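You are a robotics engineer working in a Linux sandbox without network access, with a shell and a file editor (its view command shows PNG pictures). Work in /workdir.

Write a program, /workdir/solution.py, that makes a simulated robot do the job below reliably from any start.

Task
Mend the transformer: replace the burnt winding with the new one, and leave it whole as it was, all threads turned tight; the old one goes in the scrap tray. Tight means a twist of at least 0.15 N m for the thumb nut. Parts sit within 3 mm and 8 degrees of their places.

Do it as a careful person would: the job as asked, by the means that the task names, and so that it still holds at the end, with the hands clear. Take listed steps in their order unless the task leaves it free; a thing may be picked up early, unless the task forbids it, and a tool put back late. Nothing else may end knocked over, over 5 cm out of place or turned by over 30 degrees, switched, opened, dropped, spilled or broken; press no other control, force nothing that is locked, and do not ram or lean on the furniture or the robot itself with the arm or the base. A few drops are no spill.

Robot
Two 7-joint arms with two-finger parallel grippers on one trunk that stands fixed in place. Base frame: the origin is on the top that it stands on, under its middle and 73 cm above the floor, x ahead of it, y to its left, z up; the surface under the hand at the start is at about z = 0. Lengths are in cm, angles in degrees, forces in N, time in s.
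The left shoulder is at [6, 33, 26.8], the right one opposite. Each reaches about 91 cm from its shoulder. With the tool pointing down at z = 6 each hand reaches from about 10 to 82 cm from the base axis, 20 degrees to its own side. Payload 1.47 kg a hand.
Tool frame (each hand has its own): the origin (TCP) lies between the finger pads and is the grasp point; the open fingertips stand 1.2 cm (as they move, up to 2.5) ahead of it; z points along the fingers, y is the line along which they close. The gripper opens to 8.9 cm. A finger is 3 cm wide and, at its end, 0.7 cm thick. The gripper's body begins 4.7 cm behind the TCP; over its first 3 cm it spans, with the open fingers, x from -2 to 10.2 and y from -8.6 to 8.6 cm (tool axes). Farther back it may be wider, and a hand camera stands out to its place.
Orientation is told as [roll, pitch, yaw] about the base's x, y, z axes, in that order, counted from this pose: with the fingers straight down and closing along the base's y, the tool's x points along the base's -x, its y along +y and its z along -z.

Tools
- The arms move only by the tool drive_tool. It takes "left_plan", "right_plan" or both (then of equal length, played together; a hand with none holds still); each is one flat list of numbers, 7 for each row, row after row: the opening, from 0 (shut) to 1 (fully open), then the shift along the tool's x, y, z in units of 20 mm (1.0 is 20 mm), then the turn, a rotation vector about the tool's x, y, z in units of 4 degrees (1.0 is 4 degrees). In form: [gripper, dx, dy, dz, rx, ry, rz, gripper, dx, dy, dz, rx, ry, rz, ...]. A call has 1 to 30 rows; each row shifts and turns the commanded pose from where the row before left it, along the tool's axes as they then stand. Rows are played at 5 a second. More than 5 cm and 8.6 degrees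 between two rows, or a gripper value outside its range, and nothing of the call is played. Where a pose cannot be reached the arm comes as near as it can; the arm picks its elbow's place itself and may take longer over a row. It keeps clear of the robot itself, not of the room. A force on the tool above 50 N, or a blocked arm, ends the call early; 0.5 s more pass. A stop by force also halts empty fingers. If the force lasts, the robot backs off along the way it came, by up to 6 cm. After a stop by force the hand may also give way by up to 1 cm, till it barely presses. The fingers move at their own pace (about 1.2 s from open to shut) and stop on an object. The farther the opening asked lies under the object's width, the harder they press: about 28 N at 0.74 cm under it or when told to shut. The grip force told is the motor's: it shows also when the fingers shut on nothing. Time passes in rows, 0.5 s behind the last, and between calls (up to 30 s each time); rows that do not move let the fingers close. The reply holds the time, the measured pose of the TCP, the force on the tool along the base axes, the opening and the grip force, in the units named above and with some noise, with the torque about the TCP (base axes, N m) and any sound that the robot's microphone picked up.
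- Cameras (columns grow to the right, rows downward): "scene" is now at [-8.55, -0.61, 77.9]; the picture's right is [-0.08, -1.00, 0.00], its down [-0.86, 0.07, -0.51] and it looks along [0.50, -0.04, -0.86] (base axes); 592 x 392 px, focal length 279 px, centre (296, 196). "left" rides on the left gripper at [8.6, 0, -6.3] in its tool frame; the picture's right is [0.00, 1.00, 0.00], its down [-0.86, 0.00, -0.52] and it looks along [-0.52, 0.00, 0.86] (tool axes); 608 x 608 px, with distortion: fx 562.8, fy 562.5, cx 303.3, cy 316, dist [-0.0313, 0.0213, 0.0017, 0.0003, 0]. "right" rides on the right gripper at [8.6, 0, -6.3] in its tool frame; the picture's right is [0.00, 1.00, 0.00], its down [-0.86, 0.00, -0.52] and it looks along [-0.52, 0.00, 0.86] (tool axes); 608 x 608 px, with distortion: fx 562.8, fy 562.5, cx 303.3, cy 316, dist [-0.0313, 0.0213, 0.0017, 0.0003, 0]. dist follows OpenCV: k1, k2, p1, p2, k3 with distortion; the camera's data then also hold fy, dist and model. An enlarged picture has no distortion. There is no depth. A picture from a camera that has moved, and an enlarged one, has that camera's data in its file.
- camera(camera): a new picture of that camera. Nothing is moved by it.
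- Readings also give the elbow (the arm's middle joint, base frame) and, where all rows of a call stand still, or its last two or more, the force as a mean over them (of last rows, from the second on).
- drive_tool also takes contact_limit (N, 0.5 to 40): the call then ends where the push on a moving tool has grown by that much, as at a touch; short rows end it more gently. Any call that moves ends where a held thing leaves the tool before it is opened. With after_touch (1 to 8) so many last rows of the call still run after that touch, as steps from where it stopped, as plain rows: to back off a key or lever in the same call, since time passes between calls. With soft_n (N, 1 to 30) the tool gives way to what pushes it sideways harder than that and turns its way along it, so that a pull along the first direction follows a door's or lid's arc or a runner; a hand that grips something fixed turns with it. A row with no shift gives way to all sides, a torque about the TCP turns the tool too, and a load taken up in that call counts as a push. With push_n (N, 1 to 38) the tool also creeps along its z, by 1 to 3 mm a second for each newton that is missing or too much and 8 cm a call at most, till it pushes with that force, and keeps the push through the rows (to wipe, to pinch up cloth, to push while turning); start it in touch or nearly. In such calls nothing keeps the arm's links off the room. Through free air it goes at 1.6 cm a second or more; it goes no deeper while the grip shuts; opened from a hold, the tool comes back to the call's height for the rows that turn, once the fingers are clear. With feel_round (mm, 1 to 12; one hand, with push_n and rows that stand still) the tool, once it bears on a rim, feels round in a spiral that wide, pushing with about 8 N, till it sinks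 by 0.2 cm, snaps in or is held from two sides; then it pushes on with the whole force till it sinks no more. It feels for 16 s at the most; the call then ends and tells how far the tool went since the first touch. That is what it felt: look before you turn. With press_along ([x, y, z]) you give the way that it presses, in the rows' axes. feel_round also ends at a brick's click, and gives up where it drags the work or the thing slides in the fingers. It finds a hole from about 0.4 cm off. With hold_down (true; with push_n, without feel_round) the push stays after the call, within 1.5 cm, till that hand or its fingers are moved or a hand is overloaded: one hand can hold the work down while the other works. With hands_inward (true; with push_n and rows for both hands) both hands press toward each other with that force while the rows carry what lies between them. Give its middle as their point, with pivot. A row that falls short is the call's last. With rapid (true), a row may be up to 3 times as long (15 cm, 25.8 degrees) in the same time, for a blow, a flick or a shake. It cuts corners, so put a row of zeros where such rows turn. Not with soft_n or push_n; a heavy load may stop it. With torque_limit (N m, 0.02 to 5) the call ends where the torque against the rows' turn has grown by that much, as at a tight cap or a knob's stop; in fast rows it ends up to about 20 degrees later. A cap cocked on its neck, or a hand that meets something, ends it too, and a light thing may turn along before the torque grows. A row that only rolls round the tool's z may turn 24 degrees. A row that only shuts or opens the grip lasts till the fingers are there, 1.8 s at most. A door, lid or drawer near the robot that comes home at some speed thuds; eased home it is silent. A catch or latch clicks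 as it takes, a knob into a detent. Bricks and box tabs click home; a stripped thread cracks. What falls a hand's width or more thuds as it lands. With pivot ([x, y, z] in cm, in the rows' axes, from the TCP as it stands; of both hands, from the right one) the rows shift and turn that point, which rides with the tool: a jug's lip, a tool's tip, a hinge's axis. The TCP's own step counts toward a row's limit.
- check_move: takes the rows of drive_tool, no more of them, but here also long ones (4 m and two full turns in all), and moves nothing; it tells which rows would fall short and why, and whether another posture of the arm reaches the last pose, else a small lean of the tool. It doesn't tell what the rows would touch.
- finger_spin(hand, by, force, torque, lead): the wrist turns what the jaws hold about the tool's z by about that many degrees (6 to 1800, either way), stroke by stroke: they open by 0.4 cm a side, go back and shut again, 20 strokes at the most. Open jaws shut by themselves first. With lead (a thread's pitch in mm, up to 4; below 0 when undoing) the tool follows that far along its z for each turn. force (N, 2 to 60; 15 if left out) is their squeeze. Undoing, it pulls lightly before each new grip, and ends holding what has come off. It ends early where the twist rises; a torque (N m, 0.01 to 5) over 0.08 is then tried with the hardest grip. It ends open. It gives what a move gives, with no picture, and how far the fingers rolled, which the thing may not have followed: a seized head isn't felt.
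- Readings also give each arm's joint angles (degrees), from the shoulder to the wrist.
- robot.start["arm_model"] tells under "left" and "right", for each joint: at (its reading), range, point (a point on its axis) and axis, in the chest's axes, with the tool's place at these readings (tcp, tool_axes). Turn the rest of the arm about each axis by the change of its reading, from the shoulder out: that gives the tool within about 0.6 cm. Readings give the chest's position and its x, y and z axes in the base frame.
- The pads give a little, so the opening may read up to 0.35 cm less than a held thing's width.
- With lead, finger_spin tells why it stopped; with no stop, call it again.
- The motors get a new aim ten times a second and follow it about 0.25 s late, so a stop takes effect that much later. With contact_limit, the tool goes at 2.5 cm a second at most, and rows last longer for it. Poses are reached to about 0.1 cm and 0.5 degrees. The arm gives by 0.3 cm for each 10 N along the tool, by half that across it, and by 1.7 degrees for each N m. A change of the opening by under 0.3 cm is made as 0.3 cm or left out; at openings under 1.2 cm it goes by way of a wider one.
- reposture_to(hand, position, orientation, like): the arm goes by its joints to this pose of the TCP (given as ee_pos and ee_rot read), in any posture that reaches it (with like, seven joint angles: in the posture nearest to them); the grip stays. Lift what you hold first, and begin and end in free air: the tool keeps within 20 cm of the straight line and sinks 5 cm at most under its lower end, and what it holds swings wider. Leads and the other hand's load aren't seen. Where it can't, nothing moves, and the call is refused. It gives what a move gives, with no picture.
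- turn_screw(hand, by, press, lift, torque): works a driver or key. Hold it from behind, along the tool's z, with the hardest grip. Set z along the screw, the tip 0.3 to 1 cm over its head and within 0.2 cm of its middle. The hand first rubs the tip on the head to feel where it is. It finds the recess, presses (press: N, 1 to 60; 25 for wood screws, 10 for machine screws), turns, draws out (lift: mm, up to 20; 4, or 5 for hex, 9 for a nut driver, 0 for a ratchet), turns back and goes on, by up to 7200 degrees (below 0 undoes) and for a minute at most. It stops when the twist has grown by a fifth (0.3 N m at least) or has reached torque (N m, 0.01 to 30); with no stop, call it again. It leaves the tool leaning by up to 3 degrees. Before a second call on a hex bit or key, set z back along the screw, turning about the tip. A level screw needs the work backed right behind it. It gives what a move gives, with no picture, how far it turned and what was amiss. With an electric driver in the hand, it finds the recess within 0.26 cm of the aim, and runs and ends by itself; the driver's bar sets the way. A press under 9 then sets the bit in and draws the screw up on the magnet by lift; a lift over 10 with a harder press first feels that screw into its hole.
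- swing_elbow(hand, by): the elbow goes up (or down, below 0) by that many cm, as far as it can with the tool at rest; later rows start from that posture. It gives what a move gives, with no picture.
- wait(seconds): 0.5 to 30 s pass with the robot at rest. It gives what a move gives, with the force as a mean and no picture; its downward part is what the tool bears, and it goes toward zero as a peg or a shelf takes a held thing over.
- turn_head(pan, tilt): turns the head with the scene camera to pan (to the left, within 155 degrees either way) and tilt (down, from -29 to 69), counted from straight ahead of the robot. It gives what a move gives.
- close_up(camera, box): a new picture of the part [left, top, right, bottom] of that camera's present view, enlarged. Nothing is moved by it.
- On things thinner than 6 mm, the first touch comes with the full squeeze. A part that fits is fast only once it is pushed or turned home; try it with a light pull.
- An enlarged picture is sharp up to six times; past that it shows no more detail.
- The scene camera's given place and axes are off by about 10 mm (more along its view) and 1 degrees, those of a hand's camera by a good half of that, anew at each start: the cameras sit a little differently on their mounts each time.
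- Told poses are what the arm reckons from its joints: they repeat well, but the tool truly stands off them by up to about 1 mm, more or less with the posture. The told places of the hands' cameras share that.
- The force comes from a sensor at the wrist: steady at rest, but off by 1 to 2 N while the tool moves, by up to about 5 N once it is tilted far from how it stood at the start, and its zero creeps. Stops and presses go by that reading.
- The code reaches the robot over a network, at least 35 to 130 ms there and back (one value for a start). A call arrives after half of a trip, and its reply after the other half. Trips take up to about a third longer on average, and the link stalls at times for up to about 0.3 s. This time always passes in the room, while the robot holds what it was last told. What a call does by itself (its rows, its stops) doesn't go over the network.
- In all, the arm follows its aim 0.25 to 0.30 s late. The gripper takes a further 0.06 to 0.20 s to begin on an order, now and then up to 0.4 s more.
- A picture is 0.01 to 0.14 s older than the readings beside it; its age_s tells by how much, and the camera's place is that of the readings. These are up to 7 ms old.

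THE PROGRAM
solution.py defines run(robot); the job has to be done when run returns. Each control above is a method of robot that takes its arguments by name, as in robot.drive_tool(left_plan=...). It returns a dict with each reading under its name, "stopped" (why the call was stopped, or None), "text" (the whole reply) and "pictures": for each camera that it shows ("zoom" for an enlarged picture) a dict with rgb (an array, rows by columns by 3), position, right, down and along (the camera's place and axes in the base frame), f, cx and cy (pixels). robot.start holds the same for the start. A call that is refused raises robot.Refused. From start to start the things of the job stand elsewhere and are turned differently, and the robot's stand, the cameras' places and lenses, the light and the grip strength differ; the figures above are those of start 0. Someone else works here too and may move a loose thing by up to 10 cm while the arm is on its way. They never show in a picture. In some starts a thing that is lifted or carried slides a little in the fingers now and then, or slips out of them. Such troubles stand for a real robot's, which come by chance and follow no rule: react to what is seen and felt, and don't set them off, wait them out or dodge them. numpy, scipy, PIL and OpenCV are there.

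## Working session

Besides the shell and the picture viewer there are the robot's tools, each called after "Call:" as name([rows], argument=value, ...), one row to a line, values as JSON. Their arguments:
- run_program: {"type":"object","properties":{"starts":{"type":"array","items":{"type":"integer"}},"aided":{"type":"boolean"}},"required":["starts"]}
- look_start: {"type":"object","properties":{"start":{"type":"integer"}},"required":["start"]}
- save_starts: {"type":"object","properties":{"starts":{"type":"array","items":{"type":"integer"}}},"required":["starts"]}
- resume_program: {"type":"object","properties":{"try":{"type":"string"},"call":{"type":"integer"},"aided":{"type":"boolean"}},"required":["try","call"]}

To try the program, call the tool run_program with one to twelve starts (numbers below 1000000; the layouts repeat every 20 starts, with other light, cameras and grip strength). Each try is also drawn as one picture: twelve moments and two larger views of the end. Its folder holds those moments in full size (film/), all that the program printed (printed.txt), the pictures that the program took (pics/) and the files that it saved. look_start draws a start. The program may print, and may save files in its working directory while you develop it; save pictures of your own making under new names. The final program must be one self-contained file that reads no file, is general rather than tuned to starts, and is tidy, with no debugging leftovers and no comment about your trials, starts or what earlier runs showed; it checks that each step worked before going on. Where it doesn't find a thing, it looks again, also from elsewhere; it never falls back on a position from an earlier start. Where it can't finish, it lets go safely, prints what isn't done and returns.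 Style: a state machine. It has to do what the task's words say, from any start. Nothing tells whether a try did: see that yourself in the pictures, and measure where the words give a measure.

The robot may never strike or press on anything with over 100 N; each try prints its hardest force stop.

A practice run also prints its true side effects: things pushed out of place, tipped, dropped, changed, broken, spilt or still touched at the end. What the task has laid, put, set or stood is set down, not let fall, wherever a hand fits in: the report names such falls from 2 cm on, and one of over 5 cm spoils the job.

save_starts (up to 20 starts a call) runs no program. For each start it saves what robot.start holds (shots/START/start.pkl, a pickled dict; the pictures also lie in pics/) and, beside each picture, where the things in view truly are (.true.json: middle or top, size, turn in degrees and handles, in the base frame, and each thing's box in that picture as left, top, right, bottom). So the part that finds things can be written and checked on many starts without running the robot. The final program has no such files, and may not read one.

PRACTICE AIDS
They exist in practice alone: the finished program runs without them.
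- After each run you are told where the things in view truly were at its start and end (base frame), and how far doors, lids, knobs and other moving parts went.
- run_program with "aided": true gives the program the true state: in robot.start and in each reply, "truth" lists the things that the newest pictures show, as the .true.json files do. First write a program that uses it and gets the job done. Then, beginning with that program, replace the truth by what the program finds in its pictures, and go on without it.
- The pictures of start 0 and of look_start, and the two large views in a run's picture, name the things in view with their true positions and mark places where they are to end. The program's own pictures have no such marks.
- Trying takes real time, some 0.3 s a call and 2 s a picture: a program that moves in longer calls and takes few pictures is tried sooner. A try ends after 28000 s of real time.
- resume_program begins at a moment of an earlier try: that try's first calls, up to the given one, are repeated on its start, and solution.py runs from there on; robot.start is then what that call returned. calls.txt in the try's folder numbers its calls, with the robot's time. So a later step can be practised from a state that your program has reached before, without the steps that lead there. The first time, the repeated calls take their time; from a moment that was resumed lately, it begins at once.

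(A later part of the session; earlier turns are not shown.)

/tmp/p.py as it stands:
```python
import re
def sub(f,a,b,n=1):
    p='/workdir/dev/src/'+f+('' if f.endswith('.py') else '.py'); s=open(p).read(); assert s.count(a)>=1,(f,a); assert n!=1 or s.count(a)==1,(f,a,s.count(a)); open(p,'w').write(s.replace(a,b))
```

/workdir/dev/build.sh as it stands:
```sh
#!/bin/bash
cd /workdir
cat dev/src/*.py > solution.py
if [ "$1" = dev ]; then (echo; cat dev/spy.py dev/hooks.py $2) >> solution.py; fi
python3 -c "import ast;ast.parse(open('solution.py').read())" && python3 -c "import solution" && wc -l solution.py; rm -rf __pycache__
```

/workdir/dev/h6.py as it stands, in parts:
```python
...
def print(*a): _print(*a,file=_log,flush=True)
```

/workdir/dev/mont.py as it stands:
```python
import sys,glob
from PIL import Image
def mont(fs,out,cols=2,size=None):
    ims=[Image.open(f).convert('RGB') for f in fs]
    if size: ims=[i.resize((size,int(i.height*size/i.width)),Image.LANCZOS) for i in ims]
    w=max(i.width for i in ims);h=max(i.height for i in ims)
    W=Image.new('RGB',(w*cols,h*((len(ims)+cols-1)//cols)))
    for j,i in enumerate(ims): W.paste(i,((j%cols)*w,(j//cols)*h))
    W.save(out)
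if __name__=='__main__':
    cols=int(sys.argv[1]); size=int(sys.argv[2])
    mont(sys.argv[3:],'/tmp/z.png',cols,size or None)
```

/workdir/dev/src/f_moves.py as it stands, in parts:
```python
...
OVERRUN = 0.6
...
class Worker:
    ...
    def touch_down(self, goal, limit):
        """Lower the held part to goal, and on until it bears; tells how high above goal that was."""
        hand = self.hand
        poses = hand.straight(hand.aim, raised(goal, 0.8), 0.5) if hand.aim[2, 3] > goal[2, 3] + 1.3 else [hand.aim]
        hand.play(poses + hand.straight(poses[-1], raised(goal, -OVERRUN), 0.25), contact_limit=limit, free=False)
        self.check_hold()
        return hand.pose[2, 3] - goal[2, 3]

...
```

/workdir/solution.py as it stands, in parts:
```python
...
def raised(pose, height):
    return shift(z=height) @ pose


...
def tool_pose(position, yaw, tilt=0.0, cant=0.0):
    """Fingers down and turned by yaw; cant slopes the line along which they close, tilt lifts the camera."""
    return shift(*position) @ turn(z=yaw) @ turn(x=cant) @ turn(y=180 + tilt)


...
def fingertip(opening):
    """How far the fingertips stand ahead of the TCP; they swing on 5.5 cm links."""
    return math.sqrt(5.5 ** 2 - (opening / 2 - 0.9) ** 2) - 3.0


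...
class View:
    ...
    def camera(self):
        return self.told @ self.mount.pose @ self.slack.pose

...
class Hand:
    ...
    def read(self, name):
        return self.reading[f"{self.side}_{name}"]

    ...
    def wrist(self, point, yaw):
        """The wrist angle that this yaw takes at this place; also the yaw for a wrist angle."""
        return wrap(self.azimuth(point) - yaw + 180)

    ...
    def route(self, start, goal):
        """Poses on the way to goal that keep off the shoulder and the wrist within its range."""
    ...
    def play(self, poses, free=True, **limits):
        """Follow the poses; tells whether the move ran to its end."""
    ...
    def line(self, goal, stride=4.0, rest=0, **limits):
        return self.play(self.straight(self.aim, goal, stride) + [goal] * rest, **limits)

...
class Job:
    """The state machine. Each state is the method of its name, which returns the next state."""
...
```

```bash
cd /workdir; python3 - <<'EOF'
exec(open('/tmp/p.py').read())
sub('f_moves.py','raised(goal, -OVERRUN), 0.25), contact_limit=limit','raised(goal, -OVERRUN), 0.15), contact_limit=limit')
EOF
dev/build.sh; diff solution.py dev/final_v2.py; cp solution.py dev/final_v3.py; md5sum solution.py
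```

```text
2072 solution.py
1403c1403
<         hand.play(poses + hand.straight(poses[-1], raised(goal, -OVERRUN), 0.15), contact_limit=limit, free=False)
---
>         hand.play(poses + hand.straight(poses[-1], raised(goal, -OVERRUN), 0.25), contact_limit=limit, free=False)
e056f685f8815a6ce25cb4a301362676  solution.py
```

Call:
run_program(starts=[221,222,223,224,225,226,227], aided=false)

```text
start 221: the program ran to its end; ended at 979 s after 607 calls; force stops 0; side effects: none; picture: runs/066_start221/film.png
truly, at the start (base frame, cm): copper coil middle [30.8, 5.2, 5.1], turned -90.0 degrees; new winding middle [26.9, 16.8, 1.7], turned 74.0 degrees; red insulating collar middle [30.8, 0.8, 6.3], turned -90.0 degrees; upper ferrite core middle [30.8, 3.0, 6.8], turned -90.0 degrees; clamp bar middle [30.8, 3.0, 9.1], turned -90.0 degrees; thumb nut middle [30.8, 9.0, 10.3], turned -90.0 degrees; thumb nut middle [30.8, -3.0, 10.3], turned -90.0 degrees; burnt winding middle [30.8, 0.8, 5.1], turned -90.0 degrees; scrap top [29.0, -17.7, 0.4], turned 170.0 degrees; leaflet middle [55.4, -5.5, 13.3], turned -89.0 degrees; scrap tray middle [29.0, -17.7, 1.3], turned 170.0 degrees; transformer frame middle [30.8, 3.0, 5.3], turned -90.0 degrees; white top cap middle [30.8, -45.0, 0.9], turned 90.0 degrees; green valve middle [36.6, -52.0, 5.4], turned -45.0 degrees; red valve middle [30.0, -52.0, 4.6], turned -130.0 degrees; black valve middle [39.8, -58.0, 6.3], turned -105.0 degrees
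truly, at the end (base frame, cm): copper coil middle [30.7, 5.1, 5.1], turned -91.0 degrees; new winding middle [30.7, 0.7, 5.1], turned 51.0 degrees; red insulating collar middle [30.6, 0.7, 6.3], turned -80.0 degrees; upper ferrite core middle [30.7, 2.8, 6.8], turned -91.0 degrees; clamp bar middle [30.7, 2.9, 9.1], turned -91.0 degrees; thumb nut middle [30.7, 8.9, 10.3], turned -128.0 degrees; thumb nut middle [30.5, -3.1, 10.3], turned -76.0 degrees; burnt winding middle [29.1, -17.6, 2.1], turned -160.0 degrees; transformer frame middle [30.6, 2.9, 5.3], turned -91.0 degrees; leaflet middle [55.4, -5.5, 13.3], turned -89.0 degrees; scrap tray middle [29.0, -17.7, 1.3], turned 170.0 degrees

start 222: the program ran to its end; ended at 956 s after 597 calls; force stops 0; side effects: none; picture: runs/066_start222/film.png
truly, at the start (base frame, cm): copper coil middle [30.8, 20.2, 5.1], turned -90.0 degrees; new winding middle [36.3, 2.3, 1.7], turned 156.0 degrees; red insulating collar middle [30.8, 15.8, 6.3], turned -90.0 degrees; upper ferrite core middle [30.8, 18.0, 6.8], turned -90.0 degrees; clamp bar middle [30.8, 18.0, 9.1], turned -90.0 degrees; thumb nut middle [30.8, 24.0, 10.3], turned -90.0 degrees; thumb nut middle [30.8, 12.0, 10.3], turned -90.0 degrees; burnt winding middle [30.8, 15.8, 5.1], turned -90.0 degrees; leaflet middle [55.0, 27.5, 13.3], turned -84.0 degrees; transformer frame middle [30.8, 18.0, 5.3], turned -90.0 degrees
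truly, at the end (base frame, cm): copper coil middle [30.8, 20.2, 5.1], turned -90.0 degrees; new winding middle [30.7, 15.8, 5.1], turned 160.0 degrees; red insulating collar middle [30.7, 15.8, 6.3], turned -81.0 degrees; upper ferrite core middle [30.8, 18.0, 6.8], turned -91.0 degrees; clamp bar middle [30.8, 18.1, 9.1], turned -90.0 degrees; thumb nut middle [30.8, 24.0, 10.3], turned -87.0 degrees; thumb nut middle [30.8, 12.0, 10.3], turned -87.0 degrees; transformer frame middle [30.8, 18.0, 5.3], turned -90.0 degrees; leaflet middle [55.0, 27.5, 13.3], turned -84.0 degrees

start 223: the program ran to its end; ended at 939 s after 598 calls; force stops 0; side effects: none; picture: runs/066_start223/film.png
truly, at the start (base frame, cm): copper coil middle [30.8, 10.2, 5.1], turned -90.0 degrees; new winding middle [38.4, -9.3, 1.7], turned -91.0 degrees; red insulating collar middle [30.8, 5.8, 6.3], turned -90.0 degrees; upper ferrite core middle [30.8, 8.0, 6.8], turned -90.0 degrees; clamp bar middle [30.8, 8.0, 9.1], turned -90.0 degrees; thumb nut middle [30.8, 14.0, 10.3], turned -90.0 degrees; thumb nut middle [30.8, 2.0, 10.3], turned -90.0 degrees; burnt winding middle [30.8, 5.8, 5.1], turned -90.0 degrees; scrap top [14.7, -1.9, 0.4], turned -169.0 degrees; leaflet middle [56.0, 19.8, 13.3], turned -105.0 degrees; transformer frame middle [30.8, 8.0, 5.3], turned -90.0 degrees; scrap tray middle [14.7, -1.9, 1.3], turned -169.0 degrees
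truly, at the end (base frame, cm): copper coil middle [30.8, 10.2, 5.1], turned -90.0 degrees; new winding middle [30.7, 5.8, 5.1], turned -16.0 degrees; red insulating collar middle [30.7, 5.8, 6.3], turned -93.0 degrees; upper ferrite core middle [30.7, 8.0, 6.8], turned -91.0 degrees; clamp bar middle [30.8, 8.0, 9.1], turned -90.0 degrees; thumb nut middle [30.8, 14.0, 10.3], turned -75.0 degrees; thumb nut middle [30.8, 2.0, 10.3], turned 3.0 degrees; burnt winding middle [14.7, -1.8, 2.1], turned -138.0 degrees; scrap top [14.7, -1.9, 0.4], turned -169.0 degrees; transformer frame middle [30.8, 8.0, 5.3], turned -90.0 degrees; leaflet middle [56.0, 19.8, 13.3], turned -105.0 degrees; scrap tray middle [14.7, -1.9, 1.3], turned -169.0 degrees

start 224: the program ran to its end; ended at 940 s after 587 calls; force stops 0; side effects: none; picture: runs/066_start224/film.png
truly, at the start (base frame, cm): copper coil middle [30.8, 5.2, 5.1], turned -90.0 degrees; new winding middle [11.7, -2.1, 1.7], turned 9.0 degrees; red insulating collar middle [30.8, 0.8, 6.3], turned -90.0 degrees; upper ferrite core middle [30.8, 3.0, 6.8], turned -90.0 degrees; clamp bar middle [30.8, 3.0, 9.1], turned -90.0 degrees; thumb nut middle [30.8, 9.0, 10.3], turned -90.0 degrees; thumb nut middle [30.8, -3.0, 10.3], turned -90.0 degrees; burnt winding middle [30.8, 0.8, 5.1], turned -90.0 degrees; scrap top [37.0, -15.1, 0.4], turned -113.0 degrees; scrap tray middle [37.0, -15.1, 1.3], turned -113.0 degrees; leaflet middle [58.6, -4.4, 13.3], turned -94.0 degrees; transformer frame middle [30.8, 3.0, 5.3], turned -90.0 degrees
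truly, at the end (base frame, cm): copper coil middle [30.4, 5.2, 5.1], turned -89.0 degrees; new winding middle [30.6, 0.8, 5.1], turned 58.0 degrees; red insulating collar middle [30.6, 0.8, 6.3], turned -81.0 degrees; upper ferrite core middle [30.5, 3.0, 6.8], turned -88.0 degrees; clamp bar middle [30.5, 3.1, 9.1], turned -89.0 degrees; thumb nut middle [30.4, 9.0, 10.3], turned -72.0 degrees; thumb nut middle [30.6, -3.0, 10.3], turned -77.0 degrees; burnt winding middle [37.0, -15.0, 2.1], turned -82.0 degrees; scrap top [37.0, -15.1, 0.4], turned -113.0 degrees; transformer frame middle [30.5, 3.0, 5.3], turned -89.0 degrees; scrap tray middle [37.0, -15.1, 1.3], turned -113.0 degrees; leaflet middle [58.6, -4.4, 13.3], turned -94.0 degrees

start 225: the program ran to its end; ended at 1107 s after 703 calls; force stops 0; side effects: none; picture: runs/066_start225/film.png
truly, at the start (base frame, cm): copper coil middle [30.8, 10.2, 5.1], turned -90.0 degrees; new winding middle [19.2, 11.0, 1.7], turned -75.0 degrees; red insulating collar middle [30.8, 5.8, 6.3], turned -90.0 degrees; upper ferrite core middle [30.8, 8.0, 6.8], turned -90.0 degrees; clamp bar middle [30.8, 8.0, 9.1], turned -90.0 degrees; thumb nut middle [30.8, 14.0, 10.3], turned -90.0 degrees; thumb nut middle [30.8, 2.0, 10.3], turned -90.0 degrees; burnt winding middle [30.8, 5.8, 5.1], turned -90.0 degrees; scrap top [23.4, -13.1, 0.4], turned 94.0 degrees; leaflet middle [54.5, 21.1, 13.3], turned -108.0 degrees; scrap tray middle [23.4, -13.1, 1.3], turned 94.0 degrees; transformer frame middle [30.8, 8.0, 5.3], turned -90.0 degrees
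truly, at the end (base frame, cm): copper coil middle [30.7, 10.1, 5.1], turned -90.0 degrees; new winding middle [30.7, 5.8, 5.1], turned -179.0 degrees; red insulating collar middle [30.7, 5.7, 6.3], turned -94.0 degrees; upper ferrite core middle [30.7, 8.0, 6.8], turned -89.0 degrees; clamp bar middle [30.8, 8.0, 9.1], turned -90.0 degrees; thumb nut middle [30.7, 13.9, 10.3], turned -89.0 degrees; thumb nut middle [30.7, 1.9, 10.3], turned 53.0 degrees; burnt winding middle [23.4, -13.0, 2.1], turned -56.0 degrees; scrap top [23.4, -13.1, 0.4], turned 94.0 degrees; transformer frame middle [30.7, 7.9, 5.3], turned -90.0 degrees; leaflet middle [54.5, 21.1, 13.3], turned -108.0 degrees; scrap tray middle [23.4, -13.1, 1.3], turned 94.0 degrees

start 226: the program ran to its end; ended at 1147 s after 710 calls; force stops 0; side effects: none; picture: runs/066_start226/film.png
truly, at the start (base frame, cm): copper coil middle [25.8, 15.2, 5.1], turned -90.0 degrees; new winding middle [19.4, -5.6, 1.7], turned 9.0 degrees; red insulating collar middle [25.8, 10.8, 6.3], turned -90.0 degrees; upper ferrite core middle [25.8, 13.0, 6.8], turned -90.0 degrees; clamp bar middle [25.8, 13.0, 9.1], turned -90.0 degrees; thumb nut middle [25.8, 19.0, 10.3], turned -90.0 degrees; thumb nut middle [25.8, 7.0, 10.3], turned -90.0 degrees; burnt winding middle [25.8, 10.8, 5.1], turned -90.0 degrees; scrap top [23.1, -16.6, 0.4], turned -79.0 degrees; leaflet middle [49.4, 12.3, 13.3], turned -78.0 degrees; scrap tray middle [23.1, -16.6, 1.3], turned -79.0 degrees; transformer frame middle [25.8, 13.0, 5.3], turned -90.0 degrees; white top cap middle [25.8, -35.0, 0.9], turned 90.0 degrees; green valve middle [31.6, -42.0, 5.4], turned -45.0 degrees; red valve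 middle [25.0, -42.0, 4.6], turned -130.0 degrees
truly, at the end (base frame, cm): copper coil middle [25.7, 15.1, 5.1], turned -90.0 degrees; new winding middle [25.7, 10.7, 5.1], turned -8.0 degrees; red insulating collar middle [25.7, 10.7, 6.3], turned -98.0 degrees; upper ferrite core middle [25.7, 12.9, 6.8], turned -91.0 degrees; clamp bar middle [25.7, 13.0, 9.1], turned -90.0 degrees; thumb nut middle [25.8, 19.0, 10.3], turned -112.0 degrees; thumb nut middle [25.7, 7.0, 10.3], turned -72.0 degrees; burnt winding middle [23.2, -16.6, 2.1], turned -48.0 degrees; scrap top [23.1, -16.6, 0.4], turned -79.0 degrees; transformer frame middle [25.7, 13.0, 5.3], turned -90.0 degrees; leaflet middle [49.4, 12.3, 13.3], turned -78.0 degrees; scrap tray middle [23.1, -16.6, 1.3], turned -79.0 degrees

start 227: the program ran to its end; ended at 1012 s after 657 calls; force stops 0; side effects: none; picture: runs/066_start227/film.png
truly, at the start (base frame, cm): copper coil middle [15.8, -4.8, 5.1], turned -90.0 degrees; new winding middle [-0.7, -15.0, 1.7], turned 103.0 degrees; red insulating collar middle [15.8, -9.2, 6.3], turned -90.0 degrees; upper ferrite core middle [15.8, -7.0, 6.8], turned -90.0 degrees; clamp bar middle [15.8, -7.0, 9.1], turned -90.0 degrees; thumb nut middle [15.8, -1.0, 10.3], turned -90.0 degrees; thumb nut middle [15.8, -13.0, 10.3], turned -90.0 degrees; burnt winding middle [15.8, -9.2, 5.1], turned -90.0 degrees; scrap top [24.0, -38.7, 0.4], turned -90.0 degrees; leaflet middle [40.0, 5.5, 13.3], turned -80.0 degrees; scrap tray middle [24.0, -38.7, 1.3], turned -90.0 degrees; transformer frame middle [15.8, -7.0, 5.3], turned -90.0 degrees; green valve middle [21.6, -62.0, 5.4], turned -45.0 degrees; black valve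 middle [24.8, -68.0, 6.3], turned -105.0 degrees
truly, at the end (base frame, cm): copper coil middle [15.8, -4.8, 5.1], turned -90.0 degrees; new winding middle [15.8, -9.2, 5.1], turned 55.0 degrees; red insulating collar middle [15.8, -9.2, 6.3], turned -81.0 degrees; upper ferrite core middle [15.7, -7.0, 6.8], turned -90.0 degrees; clamp bar middle [15.7, -7.0, 9.1], turned -90.0 degrees; thumb nut middle [15.8, -1.0, 10.3], turned -96.0 degrees; thumb nut middle [15.8, -13.0, 10.3], turned -99.0 degrees; burnt winding middle [27.1, -38.6, 2.1], turned -164.0 degrees; scrap top [24.0, -38.7, 0.4], turned -90.0 degrees; transformer frame middle [15.8, -7.0, 5.3], turned -90.0 degrees; leaflet middle [40.0, 5.5, 13.3], turned -80.0 degrees
unscrew: no room to turn the second thumb nut
pick: the new winding is not where it was
```

```bash
cd /workdir; fs=$(ls runs/066_start222/pics/*_right.png | tail -5); python3 dev/mont.py 3 420 $fs; echo $fs
```

```text
runs/066_start222/pics/637_right.png runs/066_start222/pics/640_right.png runs/066_start222/pics/643_right.png runs/066_start222/pics/646_right.png runs/066_start222/pics/649_right.png
```

View /tmp/z.png

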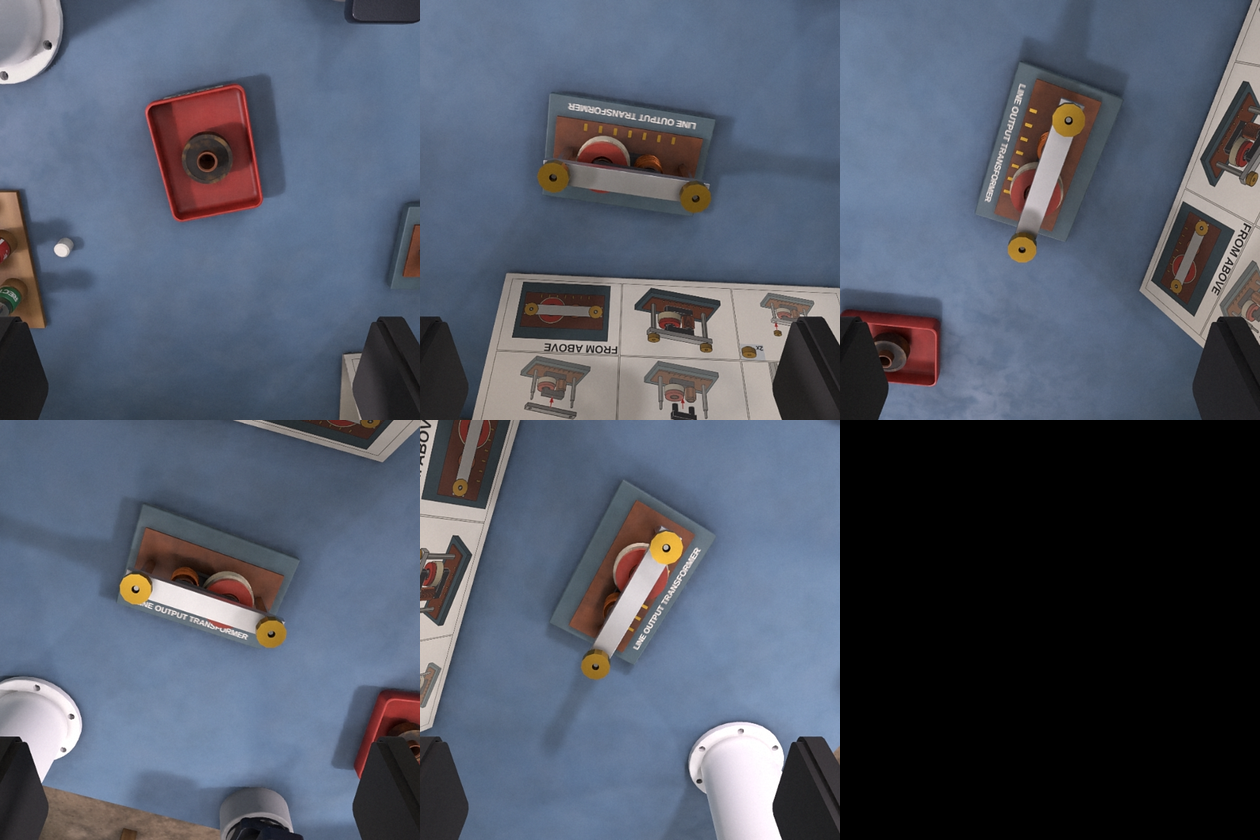

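Call:
run_program(starts=[228,229,230,231,232,233,234], aided=false)

```text
start 228: the program ran to its end; ended at 1092 s after 695 calls; force stops 0; side effects: none; picture: runs/067_start228/film.png
truly, at the start (base frame, cm): copper coil middle [30.8, 10.2, 5.1], turned -90.0 degrees; new winding middle [12.9, -1.8, 1.7], turned -132.0 degrees; red insulating collar middle [30.8, 5.8, 6.3], turned -90.0 degrees; upper ferrite core middle [30.8, 8.0, 6.8], turned -90.0 degrees; clamp bar middle [30.8, 8.0, 9.1], turned -90.0 degrees; thumb nut middle [30.8, 14.0, 10.3], turned -90.0 degrees; thumb nut middle [30.8, 2.0, 10.3], turned -90.0 degrees; burnt winding middle [30.8, 5.8, 5.1], turned -90.0 degrees; scrap top [33.8, -15.6, 0.4], turned -120.0 degrees; scrap tray middle [33.8, -15.6, 1.3], turned -120.0 degrees; transformer frame middle [30.8, 8.0, 5.3], turned -90.0 degrees; leaflet middle [60.5, 9.2, 13.3], turned -87.0 degrees; white top cap middle [30.8, -40.0, 0.9], turned 90.0 degrees
truly, at the end (base frame, cm): copper coil middle [30.5, 10.1, 5.1], turned -88.0 degrees; new winding middle [30.7, 5.7, 5.1], turned -98.0 degrees; red insulating collar middle [30.7, 5.7, 6.3], turned -89.0 degrees; upper ferrite core middle [30.6, 8.0, 6.8], turned -88.0 degrees; clamp bar middle [30.6, 8.0, 9.1], turned -89.0 degrees; thumb nut middle [30.5, 14.0, 10.3], turned -175.0 degrees; thumb nut middle [30.7, 2.0, 10.3], turned -87.0 degrees; burnt winding middle [33.9, -15.5, 2.1], turned -90.0 degrees; scrap top [33.8, -15.6, 0.4], turned -120.0 degrees; transformer frame middle [30.6, 8.0, 5.3], turned -89.0 degrees; leaflet middle [60.5, 9.2, 13.3], turned -87.0 degrees; scrap tray middle [33.8, -15.6, 1.3], turned -120.0 degrees
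pick: the second thumb nut is not where it was

start 229: the program ran to its end; ended at 986 s after 610 calls; force stops 0; side effects: none; picture: runs/067_start229/film.png
truly, at the start (base frame, cm): copper coil middle [30.8, 0.2, 5.1], turned -90.0 degrees; new winding middle [29.9, -20.3, 1.7], turned 72.0 degrees; red insulating collar middle [30.8, -4.2, 6.3], turned -90.0 degrees; upper ferrite core middle [30.8, -2.0, 6.8], turned -90.0 degrees; clamp bar middle [30.8, -2.0, 9.1], turned -90.0 degrees; thumb nut middle [30.8, 4.0, 10.3], turned -90.0 degrees; thumb nut middle [30.8, -8.0, 10.3], turned -90.0 degrees; burnt winding middle [30.8, -4.2, 5.1], turned -90.0 degrees; scrap top [33.1, -31.6, 0.4], turned -86.0 degrees; leaflet middle [55.6, -6.9, 13.3], turned -102.0 degrees; transformer frame middle [30.8, -2.0, 5.3], turned -90.0 degrees; scrap tray middle [33.1, -31.6, 1.3], turned -86.0 degrees; white top cap middle [30.8, -50.0, 0.9], turned 90.0 degrees; green valve middle [36.6, -57.0, 5.4], turned -45.0 degrees; red valve middle [30.0, -57.0, 4.6], turned -130.0 degrees
truly, at the end (base frame, cm): copper coil middle [30.8, 0.2, 5.1], turned -90.0 degrees; new winding middle [30.8, -4.2, 5.1], turned 23.0 degrees; red insulating collar middle [30.7, -4.3, 6.3], turned -106.0 degrees; upper ferrite core middle [30.8, -2.0, 6.8], turned -90.0 degrees; clamp bar middle [30.8, -2.0, 9.1], turned -90.0 degrees; thumb nut middle [30.8, 4.0, 10.3], turned -82.0 degrees; thumb nut middle [30.8, -8.0, 10.3], turned -41.0 degrees; burnt winding middle [33.2, -31.6, 2.1], turned -56.0 degrees; scrap top [33.1, -31.6, 0.4], turned -86.0 degrees; transformer frame middle [30.8, -2.0, 5.3], turned -90.0 degrees; leaflet middle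 [55.6, -6.9, 13.3], turned -102.0 degrees; scrap tray middle [33.1, -31.6, 1.3], turned -86.0 degrees
pick: the first thumb nut slipped out

start 230: the program ran to its end; ended at 991 s after 624 calls; force stops 0; side effects: none; picture: runs/067_start230/film.png
truly, at the start (base frame, cm): copper coil middle [25.8, 5.2, 5.1], turned -90.0 degrees; new winding middle [10.6, -11.9, 1.7], turned 85.0 degrees; red insulating collar middle [25.8, 0.8, 6.3], turned -90.0 degrees; upper ferrite core middle [25.8, 3.0, 6.8], turned -90.0 degrees; clamp bar middle [25.8, 3.0, 9.1], turned -90.0 degrees; thumb nut middle [25.8, 9.0, 10.3], turned -90.0 degrees; thumb nut middle [25.8, -3.0, 10.3], turned -90.0 degrees; burnt winding middle [25.8, 0.8, 5.1], turned -90.0 degrees; scrap top [28.3, -16.6, 0.4], turned -102.0 degrees; leaflet middle [52.3, 1.5, 13.3], turned -79.0 degrees; scrap tray middle [28.3, -16.6, 1.3], turned -102.0 degrees; transformer frame middle [25.8, 3.0, 5.3], turned -90.0 degrees
truly, at the end (base frame, cm): copper coil middle [25.8, 5.2, 5.1], turned -90.0 degrees; new winding middle [25.8, 0.8, 5.1], turned 132.0 degrees; red insulating collar middle [25.8, 0.9, 6.3], turned -94.0 degrees; upper ferrite core middle [25.8, 3.0, 6.8], turned -90.0 degrees; clamp bar middle [25.8, 3.0, 9.1], turned -90.0 degrees; thumb nut middle [25.8, 9.0, 10.3], turned -130.0 degrees; thumb nut middle [25.8, -3.0, 10.3], turned -72.0 degrees; burnt winding middle [28.3, -16.6, 2.1], turned -71.0 degrees; scrap top [28.3, -16.6, 0.4], turned -102.0 degrees; transformer frame middle [25.8, 3.0, 5.3], turned -90.0 degrees; leaflet middle [52.3, 1.5, 13.3], turned -79.0 degrees; scrap tray middle [28.3, -16.6, 1.3], turned -102.0 degrees
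set_down: the second thumb nut slipped out
pick: the new winding slipped out

start 231: the program ran to its end; ended at 916 s after 592 calls; force stops 0; side effects: none; picture: runs/067_start231/film.png
truly, at the start (base frame, cm): copper coil middle [30.8, 10.2, 5.1], turned -90.0 degrees; new winding middle [28.0, -10.9, 1.7], turned -21.0 degrees; red insulating collar middle [30.8, 5.8, 6.3], turned -90.0 degrees; upper ferrite core middle [30.8, 8.0, 6.8], turned -90.0 degrees; clamp bar middle [30.8, 8.0, 9.1], turned -90.0 degrees; thumb nut middle [30.8, 14.0, 10.3], turned -90.0 degrees; thumb nut middle [30.8, 2.0, 10.3], turned -90.0 degrees; burnt winding middle [30.8, 5.8, 5.1], turned -90.0 degrees; scrap top [13.7, -9.5, 0.4], turned -145.0 degrees; leaflet middle [55.5, 15.1, 13.3], turned -86.0 degrees; transformer frame middle [30.8, 8.0, 5.3], turned -90.0 degrees; scrap tray middle [13.7, -9.5, 1.3], turned -145.0 degrees; white top cap middle [30.8, -40.0, 0.9], turned 90.0 degrees
truly, at the end (base frame, cm): copper coil middle [30.8, 10.2, 5.1], turned -90.0 degrees; new winding middle [30.7, 5.8, 5.1], turned 19.0 degrees; red insulating collar middle [30.7, 5.8, 6.3], turned -82.0 degrees; upper ferrite core middle [30.8, 8.0, 6.8], turned -91.0 degrees; clamp bar middle [30.7, 8.0, 9.1], turned -90.0 degrees; thumb nut middle [30.7, 14.0, 10.3], turned -72.0 degrees; thumb nut middle [30.8, 2.0, 10.3], turned -88.0 degrees; burnt winding middle [13.8, -9.5, 2.1], turned -114.0 degrees; scrap top [13.7, -9.5, 0.4], turned -145.0 degrees; transformer frame middle [30.8, 8.0, 5.3], turned -90.0 degrees; leaflet middle [55.5, 15.1, 13.3], turned -86.0 degrees; scrap tray middle [13.7, -9.5, 1.3], turned -145.0 degrees

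start 232: the program ran to its end; ended at 981 s after 602 calls; force stops 0; side effects: none; picture: runs/067_start232/film.png
truly, at the start (base frame, cm): copper coil middle [25.8, 10.2, 5.1], turned -90.0 degrees; new winding middle [19.5, -6.1, 1.7], turned 135.0 degrees; red insulating collar middle [25.8, 5.8, 6.3], turned -90.0 degrees; upper ferrite core middle [25.8, 8.0, 6.8], turned -90.0 degrees; clamp bar middle [25.8, 8.0, 9.1], turned -90.0 degrees; thumb nut middle [25.8, 14.0, 10.3], turned -90.0 degrees; thumb nut middle [25.8, 2.0, 10.3], turned -90.0 degrees; burnt winding middle [25.8, 5.8, 5.1], turned -90.0 degrees; scrap top [19.1, -18.8, 0.4], turned -83.0 degrees; leaflet middle [54.8, -1.0, 13.3], turned -88.0 degrees; transformer frame middle [25.8, 8.0, 5.3], turned -90.0 degrees; scrap tray middle [19.1, -18.8, 1.3], turned -83.0 degrees; green valve middle [31.6, -47.0, 5.4], turned -45.0 degrees
truly, at the end (base frame, cm): copper coil middle [25.7, 10.2, 5.1], turned -90.0 degrees; new winding middle [25.7, 5.8, 5.1], turned 114.0 degrees; red insulating collar middle [25.7, 5.7, 6.3], turned -86.0 degrees; upper ferrite core middle [25.7, 8.0, 6.8], turned -90.0 degrees; clamp bar middle [25.7, 7.9, 9.1], turned -90.0 degrees; thumb nut middle [25.7, 14.0, 10.3], turned -171.0 degrees; thumb nut middle [25.7, 2.0, 10.3], turned -76.0 degrees; burnt winding middle [22.1, -18.3, 2.1], turned -127.0 degrees; transformer frame middle [25.7, 8.0, 5.3], turned -90.0 degrees; leaflet middle [54.8, -1.0, 13.3], turned -88.0 degrees; scrap tray middle [19.1, -18.7, 1.3], turned -83.0 degrees

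start 233: the program ran to its end; ended at 948 s after 599 calls; force stops 0; side effects: none; picture: runs/067_start233/film.png
truly, at the start (base frame, cm): copper coil middle [25.8, -4.8, 5.1], turned -90.0 degrees; new winding middle [28.4, 11.2, 1.7], turned -39.0 degrees; red insulating collar middle [25.8, -9.2, 6.3], turned -90.0 degrees; upper ferrite core middle [25.8, -7.0, 6.8], turned -90.0 degrees; clamp bar middle [25.8, -7.0, 9.1], turned -90.0 degrees; thumb nut middle [25.8, -1.0, 10.3], turned -90.0 degrees; thumb nut middle [25.8, -13.0, 10.3], turned -90.0 degrees; burnt winding middle [25.8, -9.2, 5.1], turned -90.0 degrees; scrap top [21.4, -30.7, 0.4], turned -99.0 degrees; leaflet middle [47.8, 1.9, 13.3], turned -83.0 degrees; green valve middle [31.6, -62.0, 5.4], turned -45.0 degrees; black valve middle [34.8, -68.0, 6.3], turned -105.0 degrees; valve stand middle [28.3, -65.0, 1.2], turned -90.0 degrees; transformer frame middle [25.8, -7.0, 5.3], turned -90.0 degrees; scrap tray middle [21.4, -30.7, 1.3], turned -99.0 degrees
truly, at the end (base frame, cm): copper coil middle [25.8, -4.9, 5.1], turned -90.0 degrees; new winding middle [25.8, -9.2, 5.1], turned -133.0 degrees; red insulating collar middle [25.8, -9.2, 6.3], turned -88.0 degrees; upper ferrite core middle [25.8, -7.0, 6.8], turned -91.0 degrees; clamp bar middle [25.9, -6.9, 9.1], turned -90.0 degrees; thumb nut middle [25.8, -1.0, 10.3], turned -78.0 degrees; thumb nut middle [25.8, -13.0, 10.3], turned -66.0 degrees; burnt winding middle [24.4, -31.2, 2.1], turned -141.0 degrees; scrap top [21.4, -30.7, 0.4], turned -99.0 degrees; transformer frame middle [25.8, -7.0, 5.3], turned -90.0 degrees; leaflet middle [47.8, 1.9, 13.3], turned -83.0 degrees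; scrap tray middle [21.4, -30.7, 1.3], turned -99.0 degrees

start 234: the program ran to its end; ended at 1209 s after 772 calls; force stops 0; side effects: none; picture: runs/067_start234/film.png
truly, at the start (base frame, cm): copper coil middle [20.8, 20.2, 5.1], turned -90.0 degrees; new winding middle [6.5, 11.6, 1.7], turned 142.0 degrees; red insulating collar middle [20.8, 15.8, 6.3], turned -90.0 degrees; upper ferrite core middle [20.8, 18.0, 6.8], turned -90.0 degrees; clamp bar middle [20.8, 18.0, 9.1], turned -90.0 degrees; thumb nut middle [20.8, 24.0, 10.3], turned -90.0 degrees; thumb nut middle [20.8, 12.0, 10.3], turned -90.0 degrees; burnt winding middle [20.8, 15.8, 5.1], turned -90.0 degrees; leaflet middle [46.8, 17.7, 13.3], turned -83.0 degrees; transformer frame middle [20.8, 18.0, 5.3], turned -90.0 degrees
truly, at the end (base frame, cm): copper coil middle [20.5, 20.1, 5.1], turned -89.0 degrees; new winding middle [20.6, 15.8, 5.1], turned 130.0 degrees; red insulating collar middle [20.6, 15.7, 6.3], turned -81.0 degrees; upper ferrite core middle [20.6, 18.0, 6.8], turned -88.0 degrees; clamp bar middle [20.6, 17.9, 9.1], turned -89.0 degrees; thumb nut middle [20.4, 23.9, 10.3], turned 168.0 degrees; thumb nut middle [20.6, 11.9, 10.3], turned -83.0 degrees; transformer frame middle [20.5, 17.9, 5.3], turned -89.0 degrees; leaflet middle [46.8, 17.7, 13.3], turned -83.0 degrees
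calibrate: the transformer is not seen from enough sides
pick: the new winding is not where it was
insert: no room to turn the second thumb nut
```

```bash
cd /workdir; fs=$(ls runs/067_start234/pics/*_right.png | tail -5); python3 dev/mont.py 3 420 $fs
```

```text
(no output)
```

View /tmp/z.png

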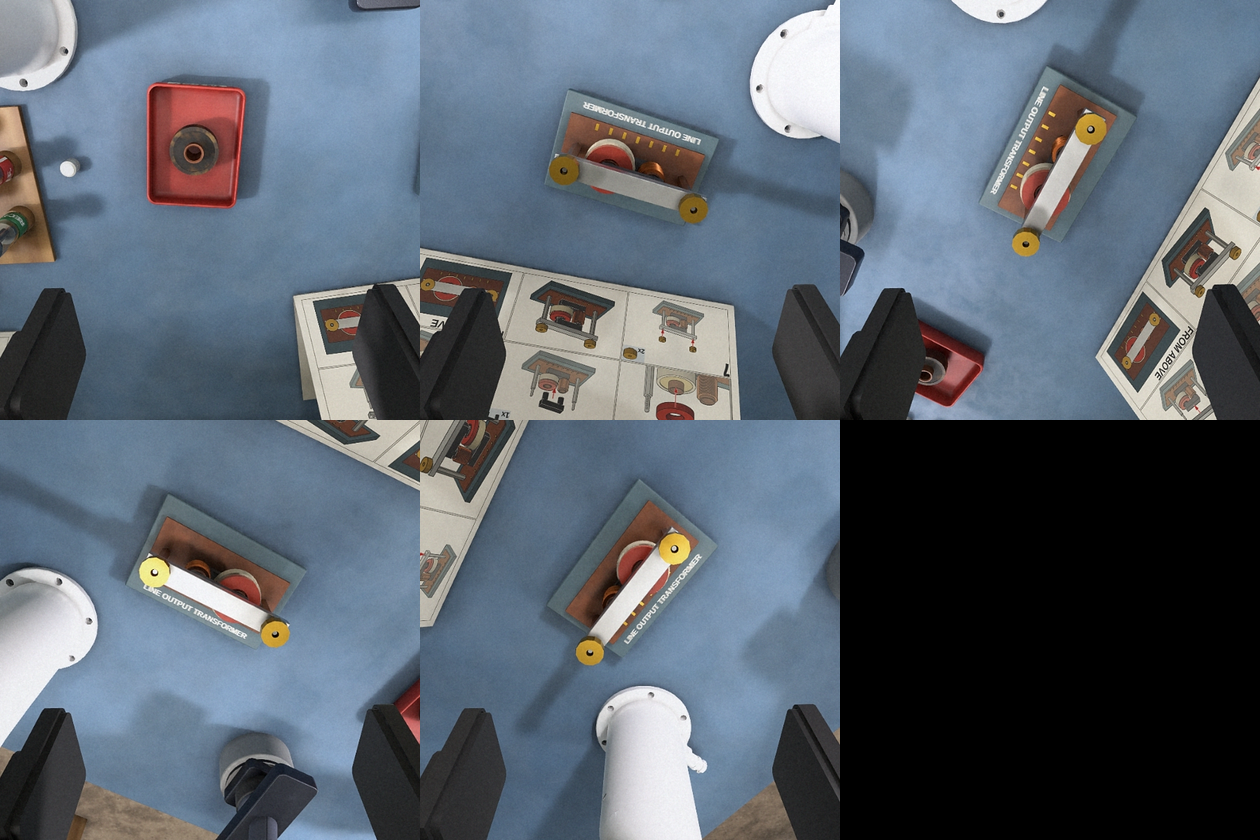

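Call:
run_program(starts=[235,236,237,238,239,240], aided=false)

```text
start 235: the program ran to its end; ended at 1016 s after 614 calls; force stops 0; side effects: none; picture: runs/068_start235/film.png
truly, at the start (base frame, cm): copper coil middle [25.8, 5.2, 5.1], turned -90.0 degrees; new winding middle [11.3, -16.0, 1.7], turned 111.0 degrees; red insulating collar middle [25.8, 0.8, 6.3], turned -90.0 degrees; upper ferrite core middle [25.8, 3.0, 6.8], turned -90.0 degrees; clamp bar middle [25.8, 3.0, 9.1], turned -90.0 degrees; thumb nut middle [25.8, 9.0, 10.3], turned -90.0 degrees; thumb nut middle [25.8, -3.0, 10.3], turned -90.0 degrees; burnt winding middle [25.8, 0.8, 5.1], turned -90.0 degrees; leaflet middle [49.3, -2.2, 13.3], turned -90.0 degrees; scrap tray middle [27.1, -21.2, 1.3], turned -52.0 degrees; transformer frame middle [25.8, 3.0, 5.3], turned -90.0 degrees
truly, at the end (base frame, cm): copper coil middle [25.6, 5.2, 5.1], turned -89.0 degrees; new winding middle [25.7, 0.8, 5.1], turned 103.0 degrees; red insulating collar middle [25.7, 0.8, 6.3], turned -85.0 degrees; upper ferrite core middle [25.7, 3.0, 6.8], turned -90.0 degrees; clamp bar middle [25.6, 2.8, 9.1], turned -89.0 degrees; thumb nut middle [25.6, 8.9, 10.3], turned -110.0 degrees; thumb nut middle [25.7, -3.1, 10.3], turned -64.0 degrees; burnt winding middle [27.2, -21.2, 2.1], turned 159.0 degrees; scrap top [27.1, -21.2, 0.4], turned -52.0 degrees; transformer frame middle [25.6, 2.9, 5.3], turned -89.0 degrees; leaflet middle [49.3, -2.2, 13.3], turned -90.0 degrees; scrap tray middle [27.1, -21.2, 1.3], turned -52.0 degrees

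start 236: the program ran to its end; ended at 900 s after 595 calls; force stops 0; side effects: none; picture: runs/068_start236/film.png
truly, at the start (base frame, cm): copper coil middle [30.8, -4.8, 5.1], turned -90.0 degrees; new winding middle [37.1, -23.1, 1.7], turned 86.0 degrees; red insulating collar middle [30.8, -9.2, 6.3], turned -90.0 degrees; upper ferrite core middle [30.8, -7.0, 6.8], turned -90.0 degrees; clamp bar middle [30.8, -7.0, 9.1], turned -90.0 degrees; thumb nut middle [30.8, -1.0, 10.3], turned -90.0 degrees; thumb nut middle [30.8, -13.0, 10.3], turned -90.0 degrees; burnt winding middle [30.8, -9.2, 5.1], turned -90.0 degrees; scrap top [19.5, -27.1, 0.4], turned -19.0 degrees; scrap tray middle [19.5, -27.1, 1.3], turned -19.0 degrees; transformer frame middle [30.8, -7.0, 5.3], turned -90.0 degrees; leaflet middle [56.8, 1.9, 13.3], turned -87.0 degrees; white top cap middle [30.8, -55.0, 0.9], turned 90.0 degrees; green valve middle [36.6, -62.0, 5.4], turned -45.0 degrees; red valve middle [30.0, -62.0, 4.6], turned -130.0 degrees
truly, at the end (base frame, cm): copper coil middle [30.7, -4.8, 5.1], turned -90.0 degrees; new winding middle [30.7, -9.2, 5.1], turned 95.0 degrees; red insulating collar middle [30.6, -9.2, 6.3], turned -94.0 degrees; upper ferrite core middle [30.7, -7.0, 6.8], turned -91.0 degrees; clamp bar middle [30.7, -7.0, 9.1], turned -90.0 degrees; thumb nut middle [30.7, -1.0, 10.3], turned -136.0 degrees; thumb nut middle [30.7, -13.0, 10.3], turned -113.0 degrees; burnt winding middle [20.3, -24.8, 2.1], turned -92.0 degrees; scrap top [19.5, -27.1, 0.4], turned -19.0 degrees; transformer frame middle [30.7, -7.0, 5.3], turned -90.0 degrees; leaflet middle [56.8, 1.9, 13.3], turned -87.0 degrees; scrap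 tray middle [19.5, -27.1, 1.3], turned -19.0 degrees

start 237: the program ran to its end; ended at 1004 s after 633 calls; force stops 0; side effects: none; picture: runs/068_start237/film.png
truly, at the start (base frame, cm): copper coil middle [20.8, 0.2, 5.1], turned -90.0 degrees; new winding middle [4.7, -13.1, 1.7], turned -177.0 degrees; red insulating collar middle [20.8, -4.2, 6.3], turned -90.0 degrees; upper ferrite core middle [20.8, -2.0, 6.8], turned -90.0 degrees; clamp bar middle [20.8, -2.0, 9.1], turned -90.0 degrees; thumb nut middle [20.8, 4.0, 10.3], turned -90.0 degrees; thumb nut middle [20.8, -8.0, 10.3], turned -90.0 degrees; burnt winding middle [20.8, -4.2, 5.1], turned -90.0 degrees; leaflet middle [47.8, 7.7, 13.3], turned -78.0 degrees; transformer frame middle [20.8, -2.0, 5.3], turned -90.0 degrees; scrap tray middle [25.9, -23.5, 1.3], turned 163.0 degrees
truly, at the end (base frame, cm): copper coil middle [20.6, 0.2, 5.1], turned -90.0 degrees; new winding middle [20.5, -4.2, 5.1], turned 126.0 degrees; red insulating collar middle [20.6, -4.3, 6.3], turned -88.0 degrees; upper ferrite core middle [20.6, -2.0, 6.8], turned -90.0 degrees; clamp bar middle [20.6, -2.0, 9.1], turned -90.0 degrees; thumb nut middle [20.6, 4.0, 10.3], turned -135.0 degrees; thumb nut middle [20.6, -8.0, 10.3], turned -71.0 degrees; burnt winding middle [26.0, -23.5, 2.1], turned -166.0 degrees; transformer frame middle [20.6, -2.0, 5.3], turned -90.0 degrees; leaflet middle [47.8, 7.7, 13.3], turned -78.0 degrees; scrap tray middle [25.9, -23.5, 1.3], turned 163.0 degrees
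pick: the new winding is not where it was

start 238: the program ran to its end; ended at 1068 s after 694 calls; force stops 0; side effects: none; picture: runs/068_start238/film.png
truly, at the start (base frame, cm): copper coil middle [25.8, 15.2, 5.1], turned -90.0 degrees; new winding middle [29.6, -4.3, 1.7], turned 67.0 degrees; red insulating collar middle [25.8, 10.8, 6.3], turned -90.0 degrees; upper ferrite core middle [25.8, 13.0, 6.8], turned -90.0 degrees; clamp bar middle [25.8, 13.0, 9.1], turned -90.0 degrees; thumb nut middle [25.8, 19.0, 10.3], turned -90.0 degrees; thumb nut middle [25.8, 7.0, 10.3], turned -90.0 degrees; burnt winding middle [25.8, 10.8, 5.1], turned -90.0 degrees; leaflet middle [45.4, 12.4, 13.3], turned -92.0 degrees; scrap tray middle [29.0, -20.7, 1.3], turned -81.0 degrees; transformer frame middle [25.8, 13.0, 5.3], turned -90.0 degrees
truly, at the end (base frame, cm): copper coil middle [25.7, 15.2, 5.1], turned -90.0 degrees; new winding middle [25.8, 10.8, 5.1], turned 11.0 degrees; red insulating collar middle [25.8, 10.8, 6.3], turned -98.0 degrees; upper ferrite core middle [25.8, 13.0, 6.8], turned -90.0 degrees; clamp bar middle [25.8, 13.0, 9.1], turned -89.0 degrees; thumb nut middle [25.7, 19.0, 10.3], turned -98.0 degrees; thumb nut middle [25.8, 7.0, 10.3], turned 40.0 degrees; leaflet middle [45.4, 12.4, 13.3], turned -92.0 degrees; transformer frame middle [25.7, 13.0, 5.3], turned -90.0 degrees

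start 239: the program ran to its end; ended at 1079 s after 669 calls; force stops 0; side effects: none; picture: runs/068_start239/film.png
truly, at the start (base frame, cm): copper coil middle [20.8, 5.2, 5.1], turned -90.0 degrees; new winding middle [25.3, -15.1, 1.7], turned -50.0 degrees; red insulating collar middle [20.8, 0.8, 6.3], turned -90.0 degrees; upper ferrite core middle [20.8, 3.0, 6.8], turned -90.0 degrees; clamp bar middle [20.8, 3.0, 9.1], turned -90.0 degrees; thumb nut middle [20.8, 9.0, 10.3], turned -90.0 degrees; thumb nut middle [20.8, -3.0, 10.3], turned -90.0 degrees; burnt winding middle [20.8, 0.8, 5.1], turned -90.0 degrees; scrap top [5.8, -16.4, 0.4], turned 47.0 degrees; leaflet middle [44.7, -1.3, 13.3], turned -87.0 degrees; transformer frame middle [20.8, 3.0, 5.3], turned -90.0 degrees; green valve middle [26.6, -52.0, 5.4], turned -45.0 degrees; white top cap middle [20.8, -45.0, 0.9], turned 90.0 degrees; red valve middle [20.0, -52.0, 4.6], turned -130.0 degrees; black valve middle [29.8, -58.0, 6.3], turned -105.0 degrees
truly, at the end (base frame, cm): copper coil middle [20.6, 5.2, 5.1], turned -89.0 degrees; new winding middle [20.7, 0.8, 5.1], turned -47.0 degrees; red insulating collar middle [20.7, 0.8, 6.3], turned -90.0 degrees; upper ferrite core middle [20.8, 3.0, 6.8], turned -89.0 degrees; clamp bar middle [20.7, 3.1, 9.1], turned -89.0 degrees; thumb nut middle [20.6, 9.0, 10.3], turned -96.0 degrees; thumb nut middle [20.7, -3.0, 10.3], turned 5.0 degrees; burnt winding middle [6.6, -15.6, 2.1], turned -103.0 degrees; transformer frame middle [20.7, 3.0, 5.3], turned -90.0 degrees; leaflet middle [44.7, -1.3, 13.3], turned -87.0 degrees; scrap tray middle [5.8, -16.4, 1.3], turned 47.0 degrees

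start 240: the program ran to its end; ended at 939 s after 593 calls; force stops 0; side effects: none; picture: runs/068_start240/film.png
truly, at the start (base frame, cm): copper coil middle [15.8, 5.2, 5.1], turned -90.0 degrees; new winding middle [15.6, -15.8, 1.7], turned -136.0 degrees; red insulating collar middle [15.8, 0.8, 6.3], turned -90.0 degrees; upper ferrite core middle [15.8, 3.0, 6.8], turned -90.0 degrees; clamp bar middle [15.8, 3.0, 9.1], turned -90.0 degrees; thumb nut middle [15.8, 9.0, 10.3], turned -90.0 degrees; thumb nut middle [15.8, -3.0, 10.3], turned -90.0 degrees; burnt winding middle [15.8, 0.8, 5.1], turned -90.0 degrees; scrap top [26.6, -27.9, 0.4], turned -103.0 degrees; leaflet middle [38.6, 9.5, 13.3], turned -77.0 degrees; scrap tray middle [26.6, -27.9, 1.3], turned -103.0 degrees; transformer frame middle [15.8, 3.0, 5.3], turned -90.0 degrees
truly, at the end (base frame, cm): copper coil middle [15.7, 5.2, 5.1], turned -90.0 degrees; new winding middle [15.7, 0.8, 5.1], turned -141.0 degrees; red insulating collar middle [15.7, 0.8, 6.3], turned -92.0 degrees; upper ferrite core middle [15.7, 3.1, 6.8], turned -91.0 degrees; clamp bar middle [15.7, 3.0, 9.1], turned -90.0 degrees; thumb nut middle [15.7, 9.0, 10.3], turned -73.0 degrees; thumb nut middle [15.8, -3.0, 10.3], turned 0.0 degrees; burnt winding middle [26.6, -28.0, 2.1], turned 108.0 degrees; scrap top [26.6, -27.9, 0.4], turned -103.0 degrees; transformer frame middle [15.8, 3.0, 5.3], turned -90.0 degrees; leaflet middle [38.6, 9.5, 13.3], turned -77.0 degrees
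```

```bash
cd /workdir; fs=$(ls runs/068_start238/pics/*_right.png | tail -5 | head -3); python3 dev/mont.py 3 420 $fs; tail -1 runs/068_start239/calls.txt; tail -1 runs/067_start230/calls.txt
cat dev/src/*.py > solution.py; cat >> solution.py <<'EOF'

def run(robot):
    job = Job(robot); hand = job.hand
    def nuts():
        t = robot.camera(camera="right")["truth"]
        return [x for x in t if x["name"] == "thumb nut"]
    for nut in nuts():
        c = np.array(nut["centre"])
        def yaw():
            return min(nuts(), key=lambda x: np.linalg.norm(c - x["centre"]))["yaw"]
        goal = tool_pose((c[0], c[1], 9.9 + fingertip(2.55)), hand.wrist(c, 0))
        hand.opening = 3.85
        top = raised(goal, 5)
        hand.play([*hand.route(hand.aim, top), top, top])
        hand.line(goal, stride=0.5, contact_limit=6, rest=1)
        print("nut at", nut["centre"], "yaw", yaw())
        for by, torque in ((20, 0.15), (-20, 0.15), (-20, 0.2), (-20, 0.25), (-20, 0.3), (-20, 0.4)):
            r = hand.reading = robot.finger_spin(hand="right", by=by, force=45, torque=torque, lead=math.copysign(1, by))
            hand.aim, hand.opening = hand.pose, hand.width
            print("  ", by, torque, r["stopped"], "yaw", yaw())
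            hand.line(goal, rest=1)
        hand.line(top)
EOF
```

```text
669 1078.6 s camera
624 991.0 s camera
```

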